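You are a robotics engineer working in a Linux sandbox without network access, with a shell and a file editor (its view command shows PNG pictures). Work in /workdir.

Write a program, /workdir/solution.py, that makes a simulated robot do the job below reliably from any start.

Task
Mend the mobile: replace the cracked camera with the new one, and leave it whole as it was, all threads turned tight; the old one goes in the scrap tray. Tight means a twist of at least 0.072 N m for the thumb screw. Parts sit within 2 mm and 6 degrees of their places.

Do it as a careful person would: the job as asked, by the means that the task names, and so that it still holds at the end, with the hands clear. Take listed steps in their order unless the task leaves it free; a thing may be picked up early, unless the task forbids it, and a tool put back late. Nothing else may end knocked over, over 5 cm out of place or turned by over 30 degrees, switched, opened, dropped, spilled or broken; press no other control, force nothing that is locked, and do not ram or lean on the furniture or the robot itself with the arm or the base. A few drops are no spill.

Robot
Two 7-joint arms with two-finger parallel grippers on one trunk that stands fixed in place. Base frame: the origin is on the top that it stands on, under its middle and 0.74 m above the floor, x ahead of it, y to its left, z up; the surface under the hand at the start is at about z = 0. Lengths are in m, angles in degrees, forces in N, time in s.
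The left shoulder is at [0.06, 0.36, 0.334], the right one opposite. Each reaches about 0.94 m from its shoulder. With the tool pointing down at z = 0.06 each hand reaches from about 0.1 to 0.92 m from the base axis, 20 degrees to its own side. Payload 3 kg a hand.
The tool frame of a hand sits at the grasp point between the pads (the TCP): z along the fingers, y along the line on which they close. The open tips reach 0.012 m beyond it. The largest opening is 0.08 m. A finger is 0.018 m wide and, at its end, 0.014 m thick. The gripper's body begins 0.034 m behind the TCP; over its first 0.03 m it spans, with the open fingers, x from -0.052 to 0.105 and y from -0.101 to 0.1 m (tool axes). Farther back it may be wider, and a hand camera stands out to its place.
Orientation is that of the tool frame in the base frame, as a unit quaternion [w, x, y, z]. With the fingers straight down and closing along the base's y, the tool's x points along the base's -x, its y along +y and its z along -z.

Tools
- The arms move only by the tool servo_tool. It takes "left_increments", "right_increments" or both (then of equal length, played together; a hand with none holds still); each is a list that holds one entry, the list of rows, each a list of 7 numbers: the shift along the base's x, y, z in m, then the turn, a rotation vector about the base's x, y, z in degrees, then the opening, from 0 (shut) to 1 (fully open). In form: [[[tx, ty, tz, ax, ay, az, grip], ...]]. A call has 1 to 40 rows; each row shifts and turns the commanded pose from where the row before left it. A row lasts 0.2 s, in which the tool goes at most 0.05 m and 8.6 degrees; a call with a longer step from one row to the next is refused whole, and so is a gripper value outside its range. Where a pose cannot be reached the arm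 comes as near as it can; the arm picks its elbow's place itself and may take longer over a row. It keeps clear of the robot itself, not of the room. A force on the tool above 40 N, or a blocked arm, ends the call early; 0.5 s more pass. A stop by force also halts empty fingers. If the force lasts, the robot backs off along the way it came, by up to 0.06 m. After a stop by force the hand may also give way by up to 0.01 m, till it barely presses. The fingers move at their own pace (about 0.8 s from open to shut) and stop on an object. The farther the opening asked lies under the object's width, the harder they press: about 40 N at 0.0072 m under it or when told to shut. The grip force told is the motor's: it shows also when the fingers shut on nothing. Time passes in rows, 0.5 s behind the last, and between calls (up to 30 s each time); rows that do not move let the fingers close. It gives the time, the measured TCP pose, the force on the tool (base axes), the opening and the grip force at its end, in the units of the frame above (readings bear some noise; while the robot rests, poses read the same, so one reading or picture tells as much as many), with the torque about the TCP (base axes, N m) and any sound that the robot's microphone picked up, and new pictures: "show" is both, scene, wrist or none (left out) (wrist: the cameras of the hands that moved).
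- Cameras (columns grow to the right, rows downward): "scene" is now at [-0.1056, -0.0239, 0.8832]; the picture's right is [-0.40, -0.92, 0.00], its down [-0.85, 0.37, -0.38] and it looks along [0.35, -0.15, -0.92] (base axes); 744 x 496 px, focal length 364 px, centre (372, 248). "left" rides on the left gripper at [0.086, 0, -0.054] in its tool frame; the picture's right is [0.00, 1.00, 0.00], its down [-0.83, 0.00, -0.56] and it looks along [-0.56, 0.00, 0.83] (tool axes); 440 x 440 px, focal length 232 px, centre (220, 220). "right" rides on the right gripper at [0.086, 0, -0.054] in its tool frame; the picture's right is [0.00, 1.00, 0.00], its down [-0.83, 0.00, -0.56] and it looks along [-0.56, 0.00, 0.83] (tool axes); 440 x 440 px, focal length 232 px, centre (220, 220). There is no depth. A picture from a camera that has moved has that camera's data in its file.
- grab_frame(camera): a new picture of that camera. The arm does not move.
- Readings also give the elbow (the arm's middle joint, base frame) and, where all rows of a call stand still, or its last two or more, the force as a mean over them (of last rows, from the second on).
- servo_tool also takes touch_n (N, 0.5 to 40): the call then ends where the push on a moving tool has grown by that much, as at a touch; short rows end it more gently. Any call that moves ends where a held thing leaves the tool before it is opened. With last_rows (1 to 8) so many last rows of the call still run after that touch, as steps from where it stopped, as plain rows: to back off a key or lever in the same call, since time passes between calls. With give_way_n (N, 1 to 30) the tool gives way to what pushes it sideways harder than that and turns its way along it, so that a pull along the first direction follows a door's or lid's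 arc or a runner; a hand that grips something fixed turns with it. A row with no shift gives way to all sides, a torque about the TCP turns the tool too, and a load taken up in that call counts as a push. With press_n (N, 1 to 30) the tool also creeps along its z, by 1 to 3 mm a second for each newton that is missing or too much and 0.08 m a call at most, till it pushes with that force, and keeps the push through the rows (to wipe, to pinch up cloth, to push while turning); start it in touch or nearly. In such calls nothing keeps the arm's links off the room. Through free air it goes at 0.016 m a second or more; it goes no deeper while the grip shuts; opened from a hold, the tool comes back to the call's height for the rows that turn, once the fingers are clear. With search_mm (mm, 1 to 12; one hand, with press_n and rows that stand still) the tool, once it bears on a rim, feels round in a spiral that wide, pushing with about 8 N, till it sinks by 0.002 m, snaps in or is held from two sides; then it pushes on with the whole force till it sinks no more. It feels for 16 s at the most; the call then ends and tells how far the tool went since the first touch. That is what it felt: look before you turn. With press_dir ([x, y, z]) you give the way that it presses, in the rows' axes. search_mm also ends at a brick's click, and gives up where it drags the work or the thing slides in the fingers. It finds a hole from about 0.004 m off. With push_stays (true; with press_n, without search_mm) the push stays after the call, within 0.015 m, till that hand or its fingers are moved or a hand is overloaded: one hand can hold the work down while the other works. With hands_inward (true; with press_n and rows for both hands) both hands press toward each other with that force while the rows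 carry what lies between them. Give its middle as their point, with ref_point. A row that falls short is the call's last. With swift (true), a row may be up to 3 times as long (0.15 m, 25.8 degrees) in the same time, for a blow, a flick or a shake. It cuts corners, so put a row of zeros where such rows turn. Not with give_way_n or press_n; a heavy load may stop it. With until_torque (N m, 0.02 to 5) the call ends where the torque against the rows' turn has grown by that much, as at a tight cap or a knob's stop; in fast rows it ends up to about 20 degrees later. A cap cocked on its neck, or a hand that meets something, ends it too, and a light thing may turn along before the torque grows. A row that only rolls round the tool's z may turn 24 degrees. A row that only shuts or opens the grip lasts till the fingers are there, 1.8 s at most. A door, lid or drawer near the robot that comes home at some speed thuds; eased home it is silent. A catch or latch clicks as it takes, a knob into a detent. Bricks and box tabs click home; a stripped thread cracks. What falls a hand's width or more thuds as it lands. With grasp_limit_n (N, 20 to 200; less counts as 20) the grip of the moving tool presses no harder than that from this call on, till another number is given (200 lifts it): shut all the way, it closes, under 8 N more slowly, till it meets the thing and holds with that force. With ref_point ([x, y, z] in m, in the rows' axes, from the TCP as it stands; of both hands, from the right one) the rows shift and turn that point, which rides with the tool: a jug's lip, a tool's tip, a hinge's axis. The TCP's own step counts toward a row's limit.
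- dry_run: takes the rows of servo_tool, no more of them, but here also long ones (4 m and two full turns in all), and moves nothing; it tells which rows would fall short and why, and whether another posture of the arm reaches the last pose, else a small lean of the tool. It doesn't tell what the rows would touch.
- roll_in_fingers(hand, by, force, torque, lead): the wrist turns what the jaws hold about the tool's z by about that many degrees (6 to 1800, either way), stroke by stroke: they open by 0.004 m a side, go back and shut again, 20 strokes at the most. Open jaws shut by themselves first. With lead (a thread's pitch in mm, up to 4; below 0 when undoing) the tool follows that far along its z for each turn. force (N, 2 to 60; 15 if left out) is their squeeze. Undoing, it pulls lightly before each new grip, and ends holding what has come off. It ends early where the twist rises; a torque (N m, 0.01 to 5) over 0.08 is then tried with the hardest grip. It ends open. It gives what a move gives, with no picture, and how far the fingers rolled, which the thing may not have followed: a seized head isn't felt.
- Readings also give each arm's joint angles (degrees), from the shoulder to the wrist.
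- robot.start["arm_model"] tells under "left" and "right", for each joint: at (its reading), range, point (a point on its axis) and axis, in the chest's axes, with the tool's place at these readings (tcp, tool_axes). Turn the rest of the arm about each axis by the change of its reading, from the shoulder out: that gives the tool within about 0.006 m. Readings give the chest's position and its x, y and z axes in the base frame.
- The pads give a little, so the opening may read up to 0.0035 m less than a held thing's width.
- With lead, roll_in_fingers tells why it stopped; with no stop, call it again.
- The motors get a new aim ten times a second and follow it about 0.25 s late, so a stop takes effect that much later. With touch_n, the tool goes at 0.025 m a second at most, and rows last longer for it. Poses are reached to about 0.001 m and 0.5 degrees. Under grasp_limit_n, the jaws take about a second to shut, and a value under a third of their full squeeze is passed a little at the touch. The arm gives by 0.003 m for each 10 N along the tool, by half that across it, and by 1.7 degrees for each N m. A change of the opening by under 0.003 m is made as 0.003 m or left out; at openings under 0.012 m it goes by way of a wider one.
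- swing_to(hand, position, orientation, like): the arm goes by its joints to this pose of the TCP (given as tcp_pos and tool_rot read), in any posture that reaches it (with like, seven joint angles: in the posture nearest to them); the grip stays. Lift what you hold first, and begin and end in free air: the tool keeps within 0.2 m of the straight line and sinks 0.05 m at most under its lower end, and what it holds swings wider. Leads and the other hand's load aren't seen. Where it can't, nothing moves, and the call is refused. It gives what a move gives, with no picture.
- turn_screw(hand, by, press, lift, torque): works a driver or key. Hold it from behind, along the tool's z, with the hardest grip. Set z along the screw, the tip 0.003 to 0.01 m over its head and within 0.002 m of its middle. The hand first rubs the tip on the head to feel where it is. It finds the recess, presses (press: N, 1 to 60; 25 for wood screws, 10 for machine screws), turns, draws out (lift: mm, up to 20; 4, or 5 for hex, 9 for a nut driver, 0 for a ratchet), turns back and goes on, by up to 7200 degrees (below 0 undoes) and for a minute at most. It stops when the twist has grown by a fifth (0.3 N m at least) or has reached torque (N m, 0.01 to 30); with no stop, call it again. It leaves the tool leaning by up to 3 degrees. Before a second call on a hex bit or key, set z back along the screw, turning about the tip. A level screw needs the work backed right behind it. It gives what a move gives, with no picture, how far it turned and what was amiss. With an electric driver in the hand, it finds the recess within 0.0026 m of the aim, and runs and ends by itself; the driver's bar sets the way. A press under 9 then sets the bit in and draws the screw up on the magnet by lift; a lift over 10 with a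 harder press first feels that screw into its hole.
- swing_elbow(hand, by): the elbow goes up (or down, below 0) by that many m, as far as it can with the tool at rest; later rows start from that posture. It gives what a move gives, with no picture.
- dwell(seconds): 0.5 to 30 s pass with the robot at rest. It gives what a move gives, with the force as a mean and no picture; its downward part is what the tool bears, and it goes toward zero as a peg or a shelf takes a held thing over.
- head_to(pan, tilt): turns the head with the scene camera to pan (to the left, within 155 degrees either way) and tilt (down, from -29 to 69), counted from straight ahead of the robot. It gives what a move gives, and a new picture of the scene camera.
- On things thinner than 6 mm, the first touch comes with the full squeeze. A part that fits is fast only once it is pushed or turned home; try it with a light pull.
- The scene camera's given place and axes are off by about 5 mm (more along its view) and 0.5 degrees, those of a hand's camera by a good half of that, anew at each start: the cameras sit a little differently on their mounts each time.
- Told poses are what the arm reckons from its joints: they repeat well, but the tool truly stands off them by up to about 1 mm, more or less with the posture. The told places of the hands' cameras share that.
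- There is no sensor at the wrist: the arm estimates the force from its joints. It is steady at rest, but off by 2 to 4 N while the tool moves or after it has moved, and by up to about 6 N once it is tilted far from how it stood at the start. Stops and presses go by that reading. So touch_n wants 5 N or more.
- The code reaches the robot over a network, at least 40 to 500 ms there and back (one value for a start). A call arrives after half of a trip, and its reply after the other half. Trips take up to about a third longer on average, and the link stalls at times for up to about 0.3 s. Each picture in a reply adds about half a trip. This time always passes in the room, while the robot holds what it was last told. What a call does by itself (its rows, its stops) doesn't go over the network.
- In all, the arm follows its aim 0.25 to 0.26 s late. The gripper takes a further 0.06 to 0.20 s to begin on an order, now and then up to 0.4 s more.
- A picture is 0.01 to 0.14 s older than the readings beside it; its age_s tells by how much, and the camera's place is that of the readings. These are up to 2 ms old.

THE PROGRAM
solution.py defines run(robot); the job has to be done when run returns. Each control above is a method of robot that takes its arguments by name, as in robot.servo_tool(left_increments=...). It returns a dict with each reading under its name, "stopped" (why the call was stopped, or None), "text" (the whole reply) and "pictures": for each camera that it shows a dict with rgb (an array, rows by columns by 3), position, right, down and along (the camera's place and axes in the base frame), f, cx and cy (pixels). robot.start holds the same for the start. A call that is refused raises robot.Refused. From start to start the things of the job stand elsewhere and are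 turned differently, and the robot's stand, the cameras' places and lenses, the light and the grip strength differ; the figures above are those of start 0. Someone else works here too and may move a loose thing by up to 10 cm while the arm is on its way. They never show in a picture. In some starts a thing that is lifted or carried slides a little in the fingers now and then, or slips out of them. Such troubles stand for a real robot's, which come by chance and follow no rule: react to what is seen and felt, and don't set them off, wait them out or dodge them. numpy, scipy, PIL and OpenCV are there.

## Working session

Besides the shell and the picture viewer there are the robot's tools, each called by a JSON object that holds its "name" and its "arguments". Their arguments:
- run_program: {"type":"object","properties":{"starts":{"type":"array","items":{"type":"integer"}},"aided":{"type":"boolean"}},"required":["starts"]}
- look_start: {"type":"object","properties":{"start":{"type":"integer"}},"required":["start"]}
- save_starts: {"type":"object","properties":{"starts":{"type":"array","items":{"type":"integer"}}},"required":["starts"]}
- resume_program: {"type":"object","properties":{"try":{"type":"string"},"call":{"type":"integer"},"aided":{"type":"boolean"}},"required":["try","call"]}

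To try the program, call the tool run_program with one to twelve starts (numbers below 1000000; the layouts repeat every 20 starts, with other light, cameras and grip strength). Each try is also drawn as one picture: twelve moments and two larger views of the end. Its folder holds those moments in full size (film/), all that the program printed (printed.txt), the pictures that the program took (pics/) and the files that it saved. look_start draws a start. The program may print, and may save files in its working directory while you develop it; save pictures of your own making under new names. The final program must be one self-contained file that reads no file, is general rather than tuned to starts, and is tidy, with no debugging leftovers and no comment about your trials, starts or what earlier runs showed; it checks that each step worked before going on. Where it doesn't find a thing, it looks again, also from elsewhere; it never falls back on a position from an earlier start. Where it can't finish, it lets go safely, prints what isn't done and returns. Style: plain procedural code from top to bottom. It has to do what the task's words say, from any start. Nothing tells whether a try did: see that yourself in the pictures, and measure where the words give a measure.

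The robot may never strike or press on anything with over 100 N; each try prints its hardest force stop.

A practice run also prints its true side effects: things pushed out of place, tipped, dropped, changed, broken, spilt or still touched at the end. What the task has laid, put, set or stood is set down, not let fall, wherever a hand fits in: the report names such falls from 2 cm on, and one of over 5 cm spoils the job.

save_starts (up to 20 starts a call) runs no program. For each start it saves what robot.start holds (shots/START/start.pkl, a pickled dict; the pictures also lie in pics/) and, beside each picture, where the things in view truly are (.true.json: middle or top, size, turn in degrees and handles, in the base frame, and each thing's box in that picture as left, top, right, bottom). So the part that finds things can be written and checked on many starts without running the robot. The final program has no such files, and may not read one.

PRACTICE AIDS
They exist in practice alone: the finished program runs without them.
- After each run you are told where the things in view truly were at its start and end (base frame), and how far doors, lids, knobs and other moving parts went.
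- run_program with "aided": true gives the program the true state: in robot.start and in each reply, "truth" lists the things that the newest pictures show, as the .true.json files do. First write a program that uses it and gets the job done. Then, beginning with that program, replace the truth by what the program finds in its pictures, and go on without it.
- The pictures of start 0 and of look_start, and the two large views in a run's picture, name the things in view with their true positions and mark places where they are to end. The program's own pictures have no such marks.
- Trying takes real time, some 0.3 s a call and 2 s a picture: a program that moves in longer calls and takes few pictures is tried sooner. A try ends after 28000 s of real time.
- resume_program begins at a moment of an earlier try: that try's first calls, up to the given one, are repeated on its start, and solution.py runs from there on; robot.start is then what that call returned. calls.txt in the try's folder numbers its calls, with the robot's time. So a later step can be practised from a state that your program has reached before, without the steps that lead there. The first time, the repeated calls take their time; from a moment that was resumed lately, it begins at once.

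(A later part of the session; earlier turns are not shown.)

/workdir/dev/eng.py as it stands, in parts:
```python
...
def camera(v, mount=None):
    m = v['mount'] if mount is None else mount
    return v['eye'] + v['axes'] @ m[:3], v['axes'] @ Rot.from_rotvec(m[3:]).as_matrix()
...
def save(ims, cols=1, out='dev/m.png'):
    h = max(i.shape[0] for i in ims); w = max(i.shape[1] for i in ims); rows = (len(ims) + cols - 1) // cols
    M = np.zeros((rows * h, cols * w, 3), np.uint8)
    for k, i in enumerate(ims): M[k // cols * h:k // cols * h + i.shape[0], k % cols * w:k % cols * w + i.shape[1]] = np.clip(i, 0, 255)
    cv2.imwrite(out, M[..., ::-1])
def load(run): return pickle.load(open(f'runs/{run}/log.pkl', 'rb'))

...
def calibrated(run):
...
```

```bash
mkdir -p /workdir/src && cd /workdir && cat > src/a_see.py <<'EOF'
"""Mends the mobile: swaps its cracked camera for the new one and screws it shut again.

Poses are 4 x 4 matrices in the base frame. A thing's pose lies in the middle of its top, with x
along its length. A hand's pose lies at the TCP, with z up the fingers, y along the line on which
they close and the camera on the side of -x.
"""
import cv2
import numpy as np
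from scipy.ndimage import map_coordinates
from scipy.optimize import least_squares
from scipy.spatial.transform import Rotation

# Heights of tops, in m.
MAT_Z, COVER_Z, TRAY_RIM_Z, TRAY_FLOOR_Z = 0.006, 0.032, 0.028, 0.010
# Sizes, in m. Places on the mobile count from the middle of the closed cover's top.
COVER_HEIGHT, CAMERA_HEIGHT, HEAD_HEIGHT, THREAD_LENGTH = 0.017, 0.013, 0.009, 0.004
SCREW_X, POCKET_X, POCKET_Z, PITCH = 0.0555, 0.033, -0.004, 0.0007
TCP_IN_CAMERA = np.array([0.0, 0.0404, 0.0939])
TOOL_TO_HAND = np.diag([-1.0, 1.0, -1.0])


class Unfinished(Exception):
    """The job cannot go on."""


# ---------------------------------------------------------------- geometry

def frame(x=0.0, y=0.0, z=0.0, yaw=0.0, pitch=0.0, roll=0.0):
    pose = np.eye(4)
    pose[:3, :3] = Rotation.from_euler('ZYX', [yaw, pitch, roll], degrees=True).as_matrix()
    pose[:3, 3] = x, y, z
    return pose


def placed(pose, points):
    return np.asarray(points) @ pose[:3, :3].T + pose[:3, 3]


def yaw_of(pose):
    return np.degrees(np.arctan2(pose[1, 0], pose[0, 0]))


def tilt_of(pose):
    return np.degrees(np.arccos(min(1.0, pose[2, 2])))


def level(pose, z):
    """The same place and heading, upright at the height z."""
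    return frame(pose[0, 3], pose[1, 3], z, yaw_of(pose))


def wrapped(angle, period=360.0):
    return (angle + period / 2) % period - period / 2


def gap(a, b):
    """Distance in m and angle in degrees between two poses."""
    turn = Rotation.from_matrix(a[:3, :3].T @ b[:3, :3])
    return np.linalg.norm(a[:3, 3] - b[:3, 3]), np.degrees(turn.magnitude())


def close_to(a, b, distance, angle):
    apart, turned = gap(a, b)
    return apart <= distance and turned <= angle


# ---------------------------------------------------------------- shapes
# A shape is a list of edge points (x, y, z, and the way to the brighter side in x and y), the mix
# of colours in which they show best, and the share of them that has to be seen.

def box_edges(x, half_x, half_y, z=0.0, step=0.003, corner=0.001, bright=1):
    rows = []
    for side in (-1, 1):
        for t in np.linspace(corner - half_y, half_y - corner, round(2 * half_y / step)):
            rows.append([x + side * half_x, t, z, -side * bright, 0])
        for t in np.linspace(corner - half_x, half_x - corner, round(2 * half_x / step)):
            rows.append([x + t, side * half_y, z, 0, -side * bright])
    return np.array(rows)


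def disc_edges(radius, count):
    angles = np.arange(count) * 2 * np.pi / count
    outward = np.c_[np.cos(angles), np.sin(angles)]
    return np.c_[radius * outward, np.zeros(count), -outward]


COVER = dict(name='cover', mix=(1, 0, 0), period=360, share=0.6, edges=np.vstack(
    [box_edges(0, 0.066, 0.029, step=0.004, corner=0.003),
     box_edges(POCKET_X, 0.011, 0.011, corner=0.004, bright=-1)]
    + [box_edges(0.008 * k - 0.04, 0.002, 0.022, step=0.006, corner=0.002, bright=-1) for k in range(7)]))
OPEN_BODY = dict(name='open mobile', mix=(1, 0, 0), period=360, share=0.6, edges=np.vstack(
    [box_edges(side * SCREW_X, 0.0052, 0.0052, z=-0.003, step=0.0012) for side in (-1, 1)]
    + [box_edges(-0.018, 0.027, 0.019, z=-0.005, step=0.004, corner=0.002)]))
CAMERA_RIM = np.vstack([box_edges(0, 0.009, 0.009, step=0.0025, corner=0.002),
                        box_edges(0, 0.008, 0.008, step=0.0025, corner=0.0015, bright=-1)])
OLD_CAMERA = dict(name='cracked camera', mix=(1, 0, 0), period=90, share=0.6, edges=CAMERA_RIM)
NEW_CAMERA = dict(name='new camera', mix=(0, 0, 1), period=90, share=0.6,
                  edges=np.vstack([CAMERA_RIM, disc_edges(0.004, 20)]))
TRAY = dict(name='scrap tray', mix=(1, -2, 0), period=180, share=0.5,
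            edges=box_edges(0, 0.05, 0.037, step=0.004, corner=0.01))
SCREW_HEAD = dict(name='thumb screw', mix=(0, 0, 1), period=1, share=0.6, edges=disc_edges(0.0073, 32))


# ---------------------------------------------------------------- seeing

def make_view(picture, tcp=None, mount=np.zeros(6)):
    """A picture in linear light, with its camera. Mount corrects the camera's told place and axes."""
    axes = np.array([picture['right'], picture['down'], picture['along']]).T
    eye = np.array(picture['position']) if tcp is None else tcp - axes @ TCP_IN_CAMERA
    return dict(rgb=(np.asarray(picture['rgb'], np.float32) / 255) ** 2.2, axes=axes, eye=eye, mount=mount,
                f=picture['f'], centre=np.array([picture['cx'], picture['cy']]) - 0.5)


def project(view, points):
    eye = view['eye'] + view['axes'] @ view['mount'][:3]
    ahead = (points - eye) @ view['axes'] @ Rotation.from_rotvec(view['mount'][3:]).as_matrix()
    return view['centre'] + view['f'] * ahead[..., :2] / np.maximum(ahead[..., 2:], 1e-3)


def channel(view, shape):
    return np.maximum(view['rgb'] @ np.float32(shape['mix']), 0)


def from_above(view, image, plane, cells, size):
    """The image as laid on a plane, in a square grid round its origin: values, points, what is in view."""
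    x, y = np.meshgrid(*[size * np.arange(-cells, cells + 1)] * 2)
    points = placed(plane, np.dstack([x, y, np.zeros_like(x)]))
    pixels = np.clip(project(view, points), -9, 9999).astype(np.float32)
    inside = ((pixels > 0) & (pixels < np.array(image.shape[1::-1]) - 1)).all(-1)
    return cv2.remap(image, pixels, None, cv2.INTER_LINEAR, borderMode=cv2.BORDER_REPLICATE), points, inside


def scan(view, shape, plane, reach, turn=180, size=0.001, count=1):
    """The best matches of a shape on a plane, within reach of its origin and turn of its x axis."""
    edges = shape['edges']
    radius = int(np.hypot(edges[:, 0], edges[:, 1]).max() / size) + 2
    cells = int(reach / size)
    flat, _, inside = from_above(view, np.log(channel(view, shape) + 0.005) / 2, plane, cells + radius, size)
    flat = cv2.GaussianBlur(flat, (0, 0), 0.8)
    rise_x, rise_y = cv2.Sobel(flat, cv2.CV_32F, 1, 0) / 8, cv2.Sobel(flat, cv2.CV_32F, 0, 1) / 8
    weight = (inside / (np.hypot(rise_x, rise_y) + 0.04) / len(edges)).astype(np.float32)
    rise_x, rise_y = rise_x * weight, rise_y * weight
    span = 2 * cells + 1
    best, best_yaw = np.full((span, span), -1, np.float32), np.zeros((span, span))
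    step = np.degrees(1.5 / radius)
    steps = int(min(turn, shape['period'] / 2) / step + 0.5)
    for yaw in step * np.arange(-steps, steps + 1):
        turned = frame(yaw=yaw)[:2, :2].T
        score = np.zeros_like(best)
        for (i, j), (a, b) in zip(np.round(edges[:, :2] @ turned / size).astype(int) + radius,
                                  np.float32(edges[:, 3:] @ turned)):
            score += a * rise_x[j:j + span, i:i + span] + b * rise_y[j:j + span, i:i + span]
        best_yaw[score > best] = yaw
        best = np.maximum(best, score)
    matches = []
    for _ in range(count):
        j, i = np.unravel_index(best.argmax(), best.shape)
        matches.append((float(best[j, i]), plane @ frame((i - cells) * size, (j - cells) * size, 0, best_yaw[j, i])))
        cv2.circle(best, (int(i), int(j)), radius // 2, -1, -1)
    return matches


def find_edges(view, shape, pose, reach):
    """Where a shape's edges show within reach pixels of where the pose puts them: points, pixels, normals."""
    image, edges = channel(view, shape), shape['edges']
    brighter = 1e-4 * np.c_[edges[:, 3:], np.zeros(len(edges))]
    pixels = project(view, placed(pose, edges[:, :3]))
    across = project(view, placed(pose, edges[:, :3] + brighter)) - pixels
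    along = project(view, placed(pose, edges[:, :3] + np.cross([0, 0, 1], brighter))) - pixels
    along /= np.linalg.norm(along, axis=1, keepdims=True) + 1e-12
    normals = along[:, ::-1] * [1, -1]
    normals *= np.sign((normals * across).sum(1, keepdims=True))
    offsets = np.arange(-reach - 1, reach + 1.01, 0.5)
    samples = (pixels[:, None, None] + offsets[:, None, None] * normals[:, None, None]
               + np.array([[-0.8], [0], [0.8]]) * along[:, None, None])
    profile = map_coordinates(image, [samples[..., 1], samples[..., 0]], order=1, mode='nearest').mean(2)
    rise = (profile[:, 3:-1] + profile[:, 4:] - profile[:, :-4] - profile[:, 1:-3]) / 2
    before, here, after, offsets = rise[:, :-2], rise[:, 1:-1], rise[:, 2:], offsets[3:-3]
    peaks = (here >= before) & (here > after) & (here > 0.002 + 0.1 * profile[:, 3:-3])
    chosen = np.argmax(peaks * np.sqrt(abs(here)) * np.exp(-0.5 * (offsets / reach) ** 2), axis=1)
    at = np.arange(len(edges)), chosen
    shifts = offsets[chosen] + 0.25 * (before - after)[at] / np.minimum((before - 2 * here + after)[at], -1e-9)
    seen = peaks[at] & ((pixels > 2) & (pixels < np.array(image.shape[::-1]) - 3)).all(1)
    return edges[seen, :3], (pixels + shifts[:, None] * normals)[seen], normals[seen]


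def misfit(view, pose, found):
    points, pixels, normals = found
    return ((project(view, placed(pose, points)) - pixels) * normals).sum(1)


def fit(view, shape, pose, free=('x', 'y', 'z', 'yaw', 'pitch', 'roll')):
    """Moves a pose till the shape's edges lie on the picture's. Returns it and the share of edges that do."""
    units = np.array([0.001 if len(name) == 1 else 1.0 for name in free])

    def moved(change):
        return pose @ frame(**dict(zip(free, change * units)))

    for reach in (4, 3, 2, 1.5):
        found = find_edges(view, shape, pose, reach)
        pose = moved(least_squares(lambda change: np.r_[misfit(view, moved(change), found), 0.05 * change],
                                   np.zeros(len(free)), loss='cauchy', f_scale=reach / 4).x)
    return pose, (abs(misfit(view, pose, found)) < 0.8).sum() / len(shape['edges'])
EOF
cat > dev/h.py <<'EOF'
import sys, pickle, time, numpy as np, cv2
sys.path.insert(0, 'dev')
import eng
from eng import save
np.set_printoptions(precision=2, suppress=True, linewidth=200)
def old_views(G, run):
    V, p = eng.calibrated(run); L = eng.load(run); out = []
    for v, e in zip(V, L):
        w = G['make_view'](e['pic'], None if e['hand'] == 'scene' else np.array(e['pos']), v['mount'])
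        w.update(tag=e['tag'], side=e['hand'], truth=e['truth'])
        if e['hand'] != 'scene':
            q = e['rot']; H = np.eye(4); H[:3, :3] = G['Rotation'].from_quat([*q[1:], q[0]]).as_matrix() @ G['TOOL_TO_HAND']; H[:3, 3] = e['pos']; w['hand'] = H
        out.append(w)
    return out, G['frame'](*p[:3], p[5])
def true(v, name): return [t for t in (v['truth'] or []) if t['name'] == name]
def desc(P):
    from scipy.spatial.transform import Rotation
    return np.r_[P[:3, 3] * 1000, Rotation.from_matrix(P[:3, :3]).as_euler('ZYX', degrees=True)]
def draw(G, v, items, scale=2, crop=None, gain=1.2):
    im = np.clip(v['rgb'] ** (1 / 2.2) * 255 * gain, 0, 255).astype(np.uint8)
    im = cv2.resize(im, None, fx=scale, fy=scale, interpolation=cv2.INTER_CUBIC)
    for shape, pose in items:
        for u in G['project'](v, G['placed'](pose, shape['edges'][:, :3])):
            u = np.clip(u, -999, 999)
            cv2.circle(im, (int(((u[0] + 0.5) * scale - 0.5) * 16), int(((u[1] + 0.5) * scale - 0.5) * 16)), 14, (255, 0, 255), -1, cv2.LINE_AA, 4)
    if crop:
        c = G['project'](v, items[0][1][:3, 3]); c = np.clip(c, crop, 440 - crop).astype(int)
        im = im[(c[1] - crop) * scale:(c[1] + crop) * scale, (c[0] - crop) * scale:(c[0] + crop) * scale]
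    return np.ascontiguousarray(im)
EOF
cat > dev/t4.py <<'EOF'
exec(open('src/a_see.py').read())
import sys; sys.path.insert(0,'dev')
from h import *
G=globals(); ims=[]
for run in ('013_start0','014_start20','014_start23','014_start28','014_start31'):
    V,P=old_views(G,run); print(run,desc(P))
    for i,v in enumerate(V):
        for name,shape in (('new camera',NEW_CAMERA),('cracked camera',OLD_CAMERA)):
            if v['tag'] in ('cube high','cube','cube low','cube between','cube gripped','cube lifted','over pocket','over pocket low','seated','open','open low','old low','old gripped','old lifted','scrapped','high','tray'):
                for t in true(v,name):
                    T=frame(*t['centre'][:2],t['foot_top_z'][1],t['yaw'])
                    (s,p),=scan(v,shape,T,0.02)
                    p1,q1=fit(v,shape,p,('x','y','yaw')); p2,q2=fit(v,shape,p1,('x','y','z','yaw'))
                    print(i,v['tag'],name[:3],'scan %.2f'%s,desc(np.linalg.inv(T)@p1)[[0,1,3]],'%.2f'%q1,(p2-T)[:3,3]*1000,'%.2f'%q2)
                    if v['tag'] in ('cube high','cube','cube lifted','over pocket','seated','open low','old lifted'): ims.append(draw(G,v,[(shape,p2)],4,36))
save(ims,6)
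EOF
python3 dev/t4.py
```

```text
013_start0 [294.81 -19.29  32.   -89.93   0.     0.  ]
1 high new scan 0.76 [-0.16  0.39  0.21] 1.00 [0.2  0.6  1.17] 1.00
6 high new scan 0.46 [-0.6  -0.04  0.02] 0.85 [-0.39 -0.52  1.35] 0.85
35 open new scan 0.03 [ 20.   -13.   -33.06] 0.00 [  7.76 -22.56   0.  ] 0.00
35 open cra scan 0.60 [-0.8   0.21  0.02] 0.94 [ 0.2   0.59 -0.22] 0.94
36 open low new scan 0.00 [-20.   -20.   -46.28] 0.00 [-28.07  -3.45   0.  ] 0.00
36 open low cra scan 0.56 [-0.88  0.38  0.82] 0.92 [ 0.36  0.35 -0.43] 0.94
37 old low new scan 0.00 [-20.   -20.   -46.28] 0.00 [-28.07  -3.45   0.  ] 0.00
37 old low cra scan 0.49 [-1.11  0.29  0.81] 0.81 [ 0.33 -0.46 -0.96] 0.83
38 old gripped new scan 0.00 [-20.   -20.   -46.28] 0.00 [-28.07  -3.45   0.  ] 0.00
38 old gripped cra scan 0.42 [-0.82  0.59  1.77] 0.75 [ 0.78 -1.51 -1.47] 0.81
39 old lifted new scan 0.00 [-20.   -20.   -46.28] 0.00 [-28.07  -3.45   0.  ] 0.00
39 old lifted cra scan 0.33 [0.23 1.12 0.92] 0.62 [ 1.2  -2.95 -1.53] 0.67
40 tray new scan 0.00 [-20.   -20.   -46.28] 0.00 [-28.07  -3.45   0.  ] 0.00
40 tray cra scan 0.31 [1.4  0.84 1.06] 0.56 [ 2.43 -1.75 -1.02] 0.67
41 scrapped new scan 0.00 [-20.   -20.   -46.28] 0.00 [-28.07  -3.45   0.  ] 0.00
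41 scrapped cra scan 0.29 [ 0.04 17.51 -1.2 ] 0.46 [10.09 14.08  7.48] 0.44
42 cube high new scan 0.64 [-0.57  0.27  0.79] 0.97 [-0.52  0.74 -0.55] 0.97
42 cube high cra scan 0.00 [-20.   -20.   -46.28] 0.00 [-28.01   3.94   0.  ] 0.00
43 cube new scan 0.51 [-0.53  0.41 -0.42] 0.81 [-1.8   1.78 -2.14] 0.88
43 cube cra scan 0.00 [-20.   -20.   -46.28] 0.00 [-28.01   3.94   0.  ] 0.00
44 cube low new scan 0.47 [-0.25  0.03 -2.94] 0.69 [-2.35  2.08 -2.63] 0.83
44 cube low cra scan 0.00 [-20.   -20.   -46.28] 0.00 [-28.01   3.94   0.  ] 0.00
45 cube between new scan 0.46 [-0.28  0.28 -0.58] 0.74 [-0.09  0.42 -0.03] 0.74
45 cube between cra scan 0.00 [-20.   -20.   -46.28] 0.00 [-28.01   3.94   0.  ] 0.00
46 cube gripped new scan 0.41 [0.06 0.21 0.05] 0.60 [-0.94  1.01 -1.04] 0.60
46 cube gripped cra scan 0.00 [-20.   -20.   -46.28] 0.00 [-28.01   3.94   0.  ] 0.00
47 cube lifted new scan 0.44 [ 0.37  0.02 -0.62] 0.53 [-1.29  1.12 -1.49] 0.61
47 cube lifted cra scan 0.00 [-20.   -20.   -46.28] 0.00 [-28.01   3.94   0.  ] 0.00
48 over pocket new scan 0.39 [0.54 0.6  1.87] 0.57 [ 0.41  1.51 -1.36] 0.61
48 over pocket cra scan 0.00 [-20.   -20.   -46.28] 0.00 [-28.01   3.94   0.  ] 0.00
49 over pocket low new scan 0.47 [-0.01  0.26  2.06] 0.58 [ 0.09  1.86 -1.22] 0.61
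49 over pocket low cra scan 0.00 [-20.   -20.   -46.28] 0.00 [-28.01   3.94   0.  ] 0.00
52 seated new scan 0.80 [-0.57 -0.15  0.49] 0.78 [-0.13  2.65 -2.1 ] 0.83
52 seated cra scan 0.00 [-20.   -20.   -46.28] 0.00 [-28.01   3.94   0.  ] 0.00
014_start20 [295.1  -19.8   32.   -89.96   0.     0.  ]
1 high new scan 0.33 [ 1.19  1.99 -0.69] 0.43 [ 2.81 -1.86  4.97] 0.38
6 tray new scan 0.00 [-20.   -20.   -46.28] 0.00 [-28.07  -3.45   0.  ] 0.00
7 high new scan 0.38 [-0.05  0.72  0.14] 0.36 [1.06 1.42 5.06] 0.36
13 cube high new scan 0.57 [ 0.18  0.24 -3.44] 0.71 [ 2.1  -1.68  4.72] 0.68
14 cube new scan 0.61 [ 0.17  0.06 -0.56] 0.81 [-1.09  1.01 -1.26] 0.83
014_start23 [344.96 -19.93  32.   -90.21   0.     0.  ]
1 high new scan 0.48 [ 0.24 -0.61  0.8 ] 1.00 [0.61 0.05 2.95] 1.00
6 tray new scan 0.38 [ 0.26 -0.54 -0.14] 0.25 [ -0.21   3.49 -12.76] 0.43
7 high new scan 0.47 [ 0.52  1.   -0.05] 0.88 [-0.88  4.91  5.79] 0.82
13 cube high new scan 0.47 [ 0.2  -0.15 -0.06] 1.00 [0.38 0.59 0.87] 1.00
14 cube new scan 0.61 [ 0.31 -0.05  0.3 ] 0.85 [-0.03 -0.29 -0.55] 0.85
014_start28 [344.94  30.19  32.   -90.05   0.     0.  ]
1 high new scan 0.50 [-0.12 -0.92 -0.96] 0.62 [-0.67  2.35  3.76] 0.65
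6 tray new scan 0.40 [ 0.27 -0.3  -2.21] 0.68 [6.69 1.75 4.26] 0.68
7 high new scan 0.00 [-20.   -20.   -46.28] 0.00 [ 5.4  27.76  0.  ] 0.00
13 cube high new scan 0.57 [-0.01 -0.46 -0.74] 0.82 [-1.21  1.76  2.92] 0.83
14 cube new scan 0.51 [-0.32 -0.39 -1.03] 0.81 [ 0.19  0.29 -0.24] 0.81
014_start31 [294.81  79.91  32.   -90.27   0.     0.  ]
1 high new scan 0.59 [-0.64  0.02  0.55] 0.92 [ 0.58 -2.36  4.2 ] 0.82
6 tray new scan 0.00 [-20.   -20.   -46.28] 0.00 [26.74  9.21  0.  ] 0.00
7 high new scan 0.66 [ 0.32 -0.07  0.18] 0.92 [-0.22  1.55  7.84] 0.78
13 cube high new scan 0.60 [ 0.26  0.35 -0.48] 0.93 [-0.31 -0.02 -0.37] 0.96
14 cube new scan 0.54 [ 0.36  0.63 -0.29] 0.83 [-0.1   0.62 -1.12] 0.82
```

View /workdir/dev/m.png

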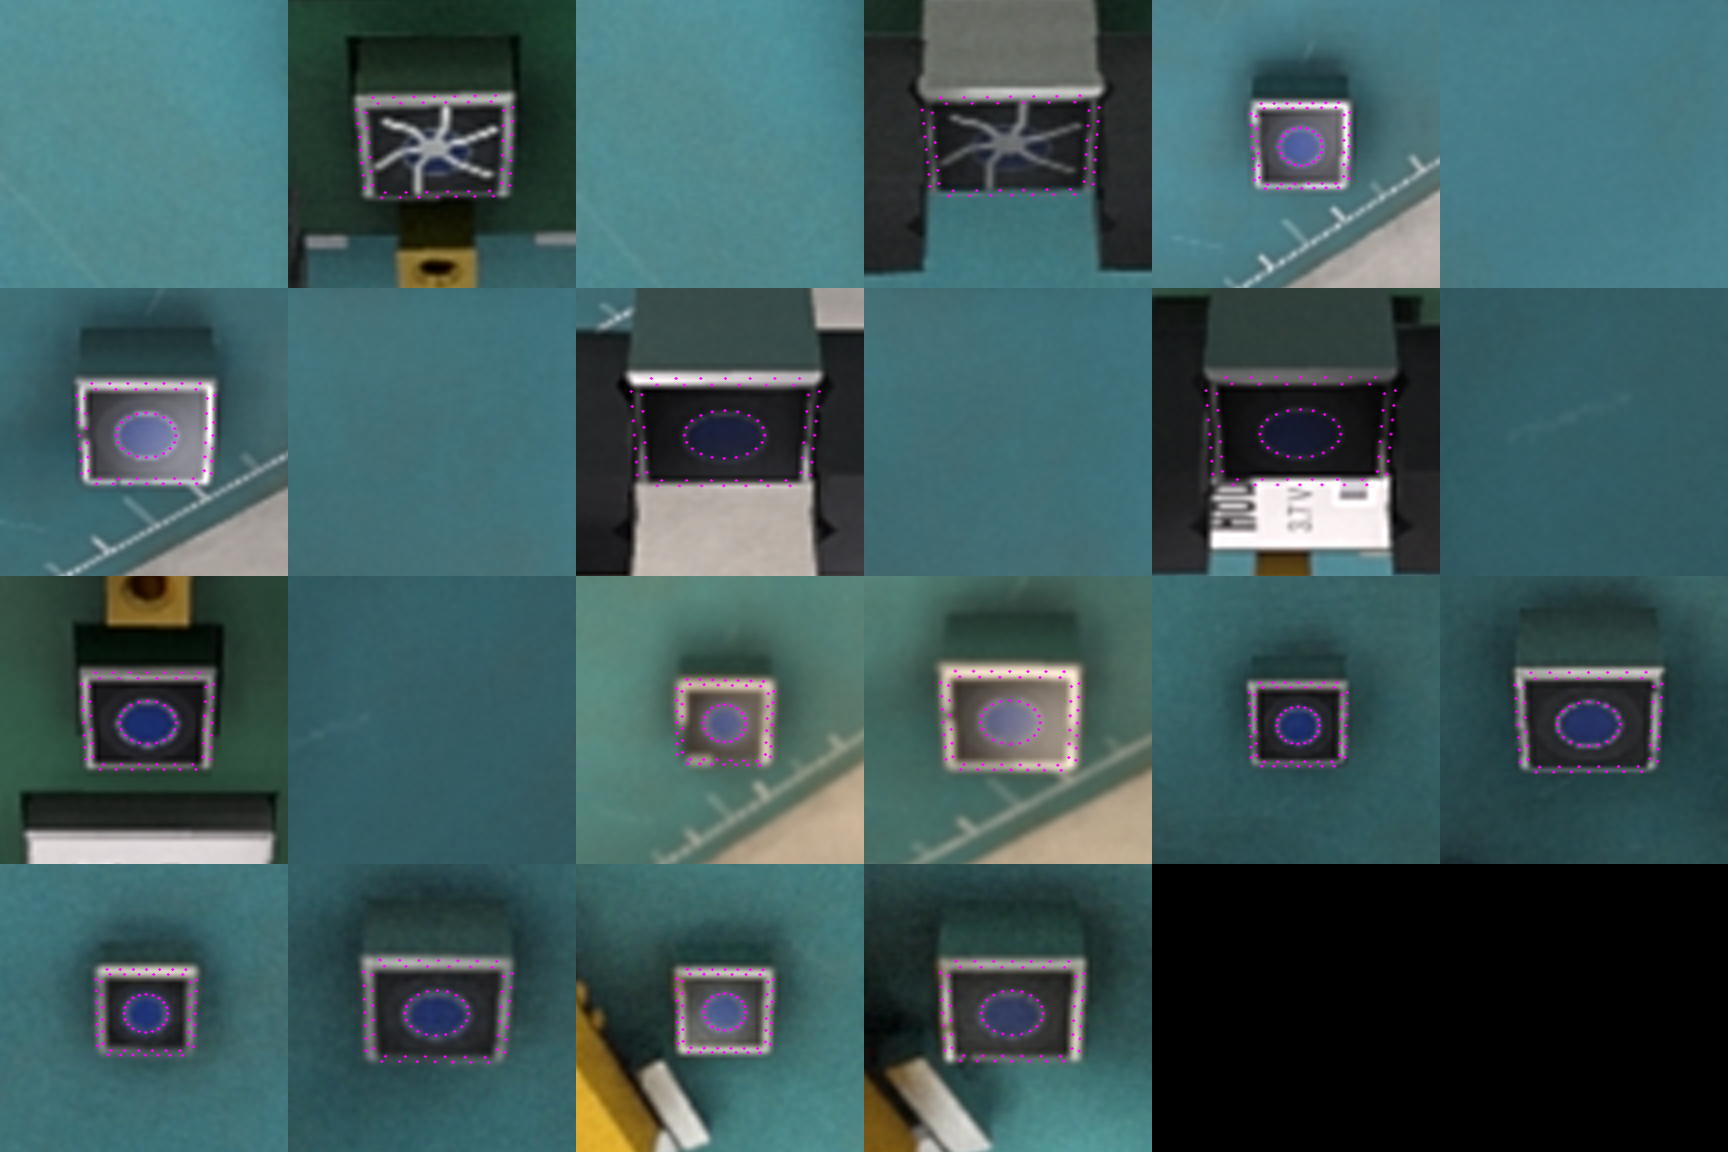

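```bash
cd /workdir && cat > dev/t5.py <<'EOF'
exec(open('src/a_see.py').read())
import sys; sys.path.insert(0,'dev')
from h import *
G=globals(); cases=[]; ALL={}
for run in ('013_start0','014_start20','014_start23','014_start28','014_start31'):
    V,P=old_views(G,run); ALL[run]=(V,P)
    for i,v in enumerate(V):
        for name in ('new camera','cracked camera'):
            if v['tag'] in ('cube','cube low','cube between','cube gripped','cube lifted','over pocket','over pocket low','seated','open','open low','old low','old gripped','old lifted'):
                for t in true(v,name):
                    if (name[0]=='n')==(v['tag'][0]=='o' and v['tag'][:2]!='ov'): continue
                    cases.append((v,name,frame(*t['centre'][:2],t['foot_top_z'][1],t['yaw'])))
pickle.dump(ALL,open('dev/all.pkl','wb'))
for o,oz,i_,r in ((9,0,8,4),(9,-1,8,4),(9,-1,7.8,4.1),(9,-1,7.7,4.2),(9,-.7,7.8,4),(8.8,-1,7.8,4),(9,-1.3,7.7,4),(9,-1,7.6,4)):
    rim=np.vstack([box_edges(0,o/1e3,o/1e3,z=oz/1e3,step=.0025,corner=.002),box_edges(0,i_/1e3,i_/1e3,step=.0025,corner=.0015,bright=-1)])
    R=[]
    for v,name,T in cases:
        sh=dict(NEW_CAMERA,edges=np.vstack([rim,disc_edges(r/1e3,20)])) if name[0]=='n' else dict(OLD_CAMERA,edges=rim)
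        p1,q1=fit(v,sh,T,('x','y','yaw')); p2,q2=fit(v,sh,p1,('x','y','z','yaw'))
        R.append((q1,q2,(p2-T)[2,3]*1000,abs(desc(np.linalg.inv(T)@p1)[3])))
    R=np.array(R); print(o,oz,i_,r,R.mean(0),'min q %.2f'%R[:,0].min(),'z sd %.2f'%R[:,2].std(),R[:,2].round(1))
EOF
python3 dev/t5.py
cat > dev/t6.py <<'EOF'
exec(open('src/a_see.py').read())
import sys; sys.path.insert(0,'dev')
from h import *
G=globals(); ims=[]; ALL=pickle.load(open('dev/all.pkl','rb'))
for run,(V,P) in ALL.items():
    print(run)
    for i,v in enumerate(V):
        if v['tag'] in ('open','open low','old lifted','over pocket','seated'):
            (s,p),=scan(v,OPEN_BODY,P,0.01,4); p1,q1=fit(v,OPEN_BODY,p,('x','y','yaw'))
            print(i,v['tag'],'body %.2f'%s,desc(p1),'%.2f'%q1,[(t['centre'],t['yaw']) for n in ('rugged mobile','thick phone battery','cracked camera') for t in true(v,n)])
            if v['tag']!='open':ims.append(draw(G,v,[(OPEN_BODY,p1)],1))
        if v['tag'] in ('tray','scrapped','scene'):
            t0=time.time()
            (s,p),=scan(v,TRAY,frame(0.3,-0.1,TRAY_RIM_Z),0.25,size=0.002); p1,q1=fit(v,TRAY,p,('x','y','yaw'))
            print(i,v['tag'],'tray %.2f'%s,desc(p1),'%.2f'%q1,[(t['centre'],t['yaw']) for t in true(v,'scrap')],'%.1f s'%(time.time()-t0))
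            if v['tag']=='tray':ims.append(draw(G,v,[(TRAY,p1)],1))
        if v['tag']=='scene':
            t0=time.time()
            m=scan(v,dict(COVER,mix=(1,0,-1)),frame(0.3,0,COVER_Z),0.3,size=0.002,count=3); p1,q1=fit(v,COVER,m[0][1],('x','y','yaw'))
            print('  cover',[(round(s,2),desc(p)[[0,1,3]]) for s,p in m],desc(p1),'%.2f'%q1,'%.1f s'%(time.time()-t0))
            m=scan(v,NEW_CAMERA,frame(0.3,0,0.019),0.25,size=0.001,count=3)
            print('  cube',[(round(s,2),desc(p)[[0,1,3]]) for s,p in m],[(t['centre'],t['yaw']) for t in true(v,'new camera')])
save(ims,5)
EOF
python3 dev/t6.py
```

```text
9 0 8 4 [ 0.74  0.78 -1.17  0.93] min q 0.53 z sd 0.70 [-0.2 -0.4 -1.  -1.5 -1.5 -2.1 -2.6 -0.  -1.  -1.5 -1.4 -1.2 -2.1 -1.3 -0.6 -0.2 -1.1]
9 -1 8 4 [ 0.75  0.79 -1.03  0.68] min q 0.64 z sd 0.73 [-0.2 -0.3 -0.9 -1.5 -1.4 -2.6 -2.3 -0.2 -1.1 -1.4 -1.7 -1.4 -0.3 -0.6 -0.6 -0.2 -0.6]
9 -1 7.8 4.1 [ 0.8   0.81 -0.26  0.32] min q 0.62 z sd 0.68 [ 0.8  0.4 -0.2 -1.2 -0.8 -1.3 -1.4  0.5 -0.2 -0.4 -0.5 -0.3  0.1 -1.   0.2  0.8 -0.1]
9 -1 7.7 4.2 [0.8  0.81 0.07 0.42] min q 0.62 z sd 0.72 [ 1.4  0.8  0.4 -1.3 -0.7 -0.8 -0.8  0.6 -0.  -0.2 -0.2  0.1  0.2 -0.6  0.6  1.2  0.4]
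9 -0.7 7.8 4 [ 0.8   0.82 -0.02  0.36] min q 0.68 z sd 0.67 [ 0.6  0.4 -0.3 -1.  -0.1 -1.1 -1.4  0.9  0.5  0.4  0.1  0.3 -0.  -0.7  0.7  0.7 -0.2]
8.8 -1 7.8 4 [0.83 0.84 0.62 0.29] min q 0.75 z sd 0.84 [ 2.1  1.4  0.4 -0.2 -0.1 -0.3 -0.5  1.1  0.2 -0.  -0.4 -0.1  1.6  0.8  1.3  1.8  1.3]
9 -1.3 7.7 4 [0.71 0.7  0.04 0.45] min q 0.62 z sd 1.06 [ 1.7  1.4  0.8 -1.  -1.2 -1.  -0.8  1.7 -0.7 -1.  -1.2 -0.8  0.6 -0.4  0.5  1.5  0.5]
9 -1 7.6 4 [0.7  0.71 0.76 0.56] min q 0.46 z sd 0.88 [ 1.9  1.2  0.5 -1.4 -0.4 -0.2 -0.1  0.9  1.2  0.5  1.5  1.7  1.2  0.1  1.4  1.9  1. ]
013_start0Traceback (most recent call last):
  File "/workdir/dev/t6.py", line 15, in <module>
    print(i,v['tag'],'tray %.2f'%s,desc(p1),'%.2f'%q1,[(t['centre'],t['yaw']) for t in true(v,'scrap')],'%.1f s'%(time.time()-t0))
                                                        ~^^^^^^^^^^
KeyError: 'centre'
```

View /workdir/dev/m.png

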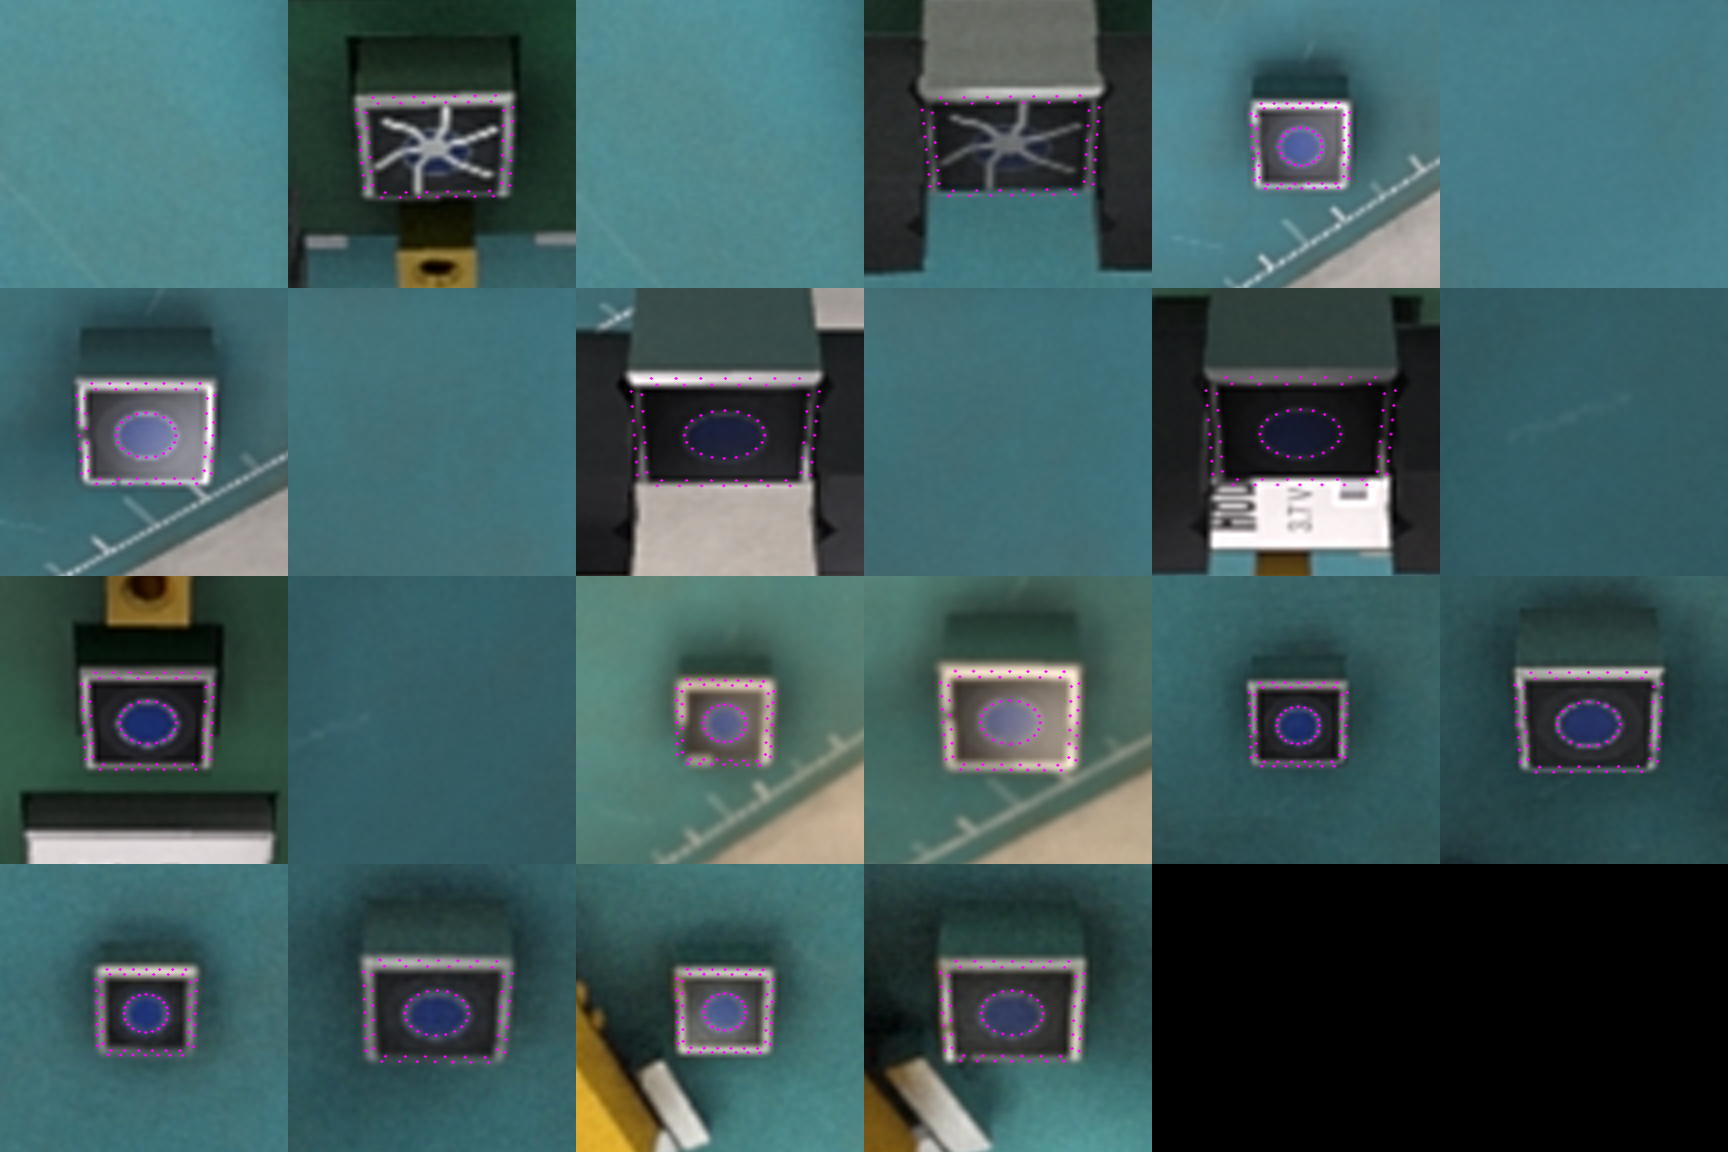

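```bash
cd /workdir && python3 - <<'EOF'
s=open('src/a_see.py').read()
s=s.replace("""CAMERA_RIM = np.vstack([box_edges(0, 0.009, 0.009, step=0.0025, corner=0.002),
                        box_edges(0, 0.008, 0.008, step=0.0025, corner=0.0015, bright=-1)])""","""CAMERA_RIM = np.vstack([box_edges(0, 0.0089, 0.0089, z=-0.0008, step=0.0025, corner=0.002),
                        box_edges(0, 0.00785, 0.00785, step=0.0025, corner=0.0015, bright=-1)])""")
open('src/a_see.py','w').write(s)
EOF
sed -i "s/true(v,'scrap')/true(v,'scrap tray')/" dev/t6.py; python3 dev/t6.py
```

```text
013_start0
0 scene tray 0.88 [ 257.56 -259.15   28.     30.95    0.      0.  ] 1.00 [([0.253, -0.256, 0.017], 31.0)] 0.6 s
  cover [(0.79, array([300.  , -28.  , -90.59])), (0.58, array([ 556.  ,   10.  , -111.49])), (0.51, array([ 536.  , -144.  ,  -95.23]))] [300.54 -27.12  32.   -90.16   0.     0.  ] 0.93 4.6 s
  cube [(0.38, array([ 532., -116.,    0.])), (0.38, array([ 538., -125.,    0.])), (0.37, array([ 548., -117.,    0.]))] [([0.192, 0.036, 0.013], -38.0)]
35 open body 0.77 [295.07 -20.55  32.   -89.86   0.     0.  ] 0.92 [([0.295, -0.021, 0.018], -90.0), ([0.295, -0.003, 0.021], -90.0), ([0.295, -0.054, 0.022], -90.0)]
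36 open low body 0.64 [295.22 -20.73  32.   -89.81   0.     0.  ] 0.60 [([0.295, -0.021, 0.018], -90.0), ([0.295, -0.003, 0.021], -90.0), ([0.295, -0.054, 0.022], -90.0)]
39 old lifted body 0.56 [296.11 -19.23  32.   -89.84   0.     0.  ] 0.45 [([0.296, -0.021, 0.018], -90.0), ([0.295, -0.003, 0.021], -90.0), ([0.296, -0.053, 0.038], -90.0)]
40 tray tray 0.54 [ 250.48 -250.17   28.     37.81    0.      0.  ] 0.16 [([0.253, -0.256, 0.017], 31.0)] 0.6 s
41 scrapped tray 0.71 [ 256.5  -250.37   28.     29.5     0.      0.  ] 0.58 [([0.256, -0.252, 0.017], 29.0)] 0.6 s
48 over pocket body 0.45 [295.69 -20.28  32.   -89.73   0.     0.  ] 0.57 [([0.296, -0.021, 0.018], -90.0), ([0.295, -0.003, 0.021], -90.0), ([0.266, -0.22, 0.017], -53.0)]
52 seated body 0.60 [294.74 -20.09  32.   -90.05   0.     0.  ] 0.90 [([0.295, -0.021, 0.018], -90.0), ([0.295, -0.003, 0.021], -90.0), ([0.266, -0.22, 0.017], -53.0)]
014_start20
0 scene tray 0.84 [ 246.67 -257.98   28.     30.24    0.      0.  ] 0.72 [([0.253, -0.256, 0.017], 31.0)] 0.5 s
  cover [(0.85, array([292.  , -22.  , -90.59])), (0.59, array([ 552.  ,   14.  , -111.49])), (0.51, array([290.  ,  18.  ,  90.59]))] [291.02 -21.63  32.   -90.36   0.     0.  ] 0.94 4.6 s
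  cube [(0.46, array([ 523., -112.,    0.])), (0.42, array([ 530., -104.,    0.])), (0.41, array([279., -10.,   0.]))] [([0.192, 0.036, 0.013], -38.0)]
6 tray tray 0.92 [ 256.53 -253.26   28.     30.48    0.      0.  ] 0.53 [([0.253, -0.256, 0.017], 31.0)] 0.5 s
014_start23
0 scene tray 0.87 [ 204.77 -205.66   28.     12.74    0.      0.  ] 1.00 [([0.216, -0.203, 0.017], 13.0)] 0.6 s
  cover [(0.76, array([334.  , -26.  , -90.59])), (0.54, array([ 600.  ,   -4.  , -111.49])), (0.46, array([334.  ,  16.  ,  88.27]))] [333.39 -24.97  32.   -90.04   0.     0.  ] 0.93 4.6 s
  cube [(0.41, array([353., -14.,   0.])), (0.39, array([346., -14.,   0.])), (0.38, array([324., -30.,   0.]))] [([0.294, -0.124, 0.013], 69.0)]
6 tray tray 0.92 [ 217.44 -201.97   28.     12.69    0.      0.  ] 0.81 [([0.216, -0.203, 0.017], 13.0)] 0.6 s
014_start28
0 scene tray 0.91 [ 406.94 -179.52   28.     89.77    0.      0.  ] 1.00 [([0.425, -0.19, 0.017], -90.0)] 0.6 s
  cover [(0.81, array([330.  ,  38.  , -90.59])), (0.59, array([ 594.  ,   74.  , -109.17])), (0.48, array([330.  ,  78.  ,  88.27]))] [329.6   38.08  32.   -90.09   0.     0.  ] 0.93 4.6 s
  cube [(0.44, array([ 289.  , -178.  ,   26.44])), (0.42, array([321.,  59.,   0.])), (0.41, array([332.,  59.,   0.]))] [([0.304, -0.187, 0.013], -146.0)]
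6 tray tray 0.90 [ 425.44 -190.31   28.     89.86    0.      0.  ] 0.74 [([0.425, -0.19, 0.017], -90.0)] 0.6 s
014_start31
0 scene tray 0.89 [ 265.22 -154.36   28.    -44.27    0.      0.  ] 0.97 [([0.261, -0.162, 0.017], 136.0)] 0.6 s
  cover [(0.79, array([302.  ,  88.  , -90.59])), (0.54, array([ 570.  ,   98.  , -106.85])), (0.49, array([304.  , 128.  ,  88.27]))] [302.74  87.4   32.   -90.8    0.     0.  ] 0.94 4.8 s
  cube [(0.39, array([310.,  84.,   0.])), (0.37, array([309., 109.,   0.])), (0.36, array([318., 109.,   0.]))] [([0.24, 0.124, 0.013], 154.0)]
6 tray tray 0.90 [ 262.26 -160.1    28.    -43.97    0.      0.  ] 0.43 [([0.261, -0.162, 0.017], 136.0)] 0.6 s
```

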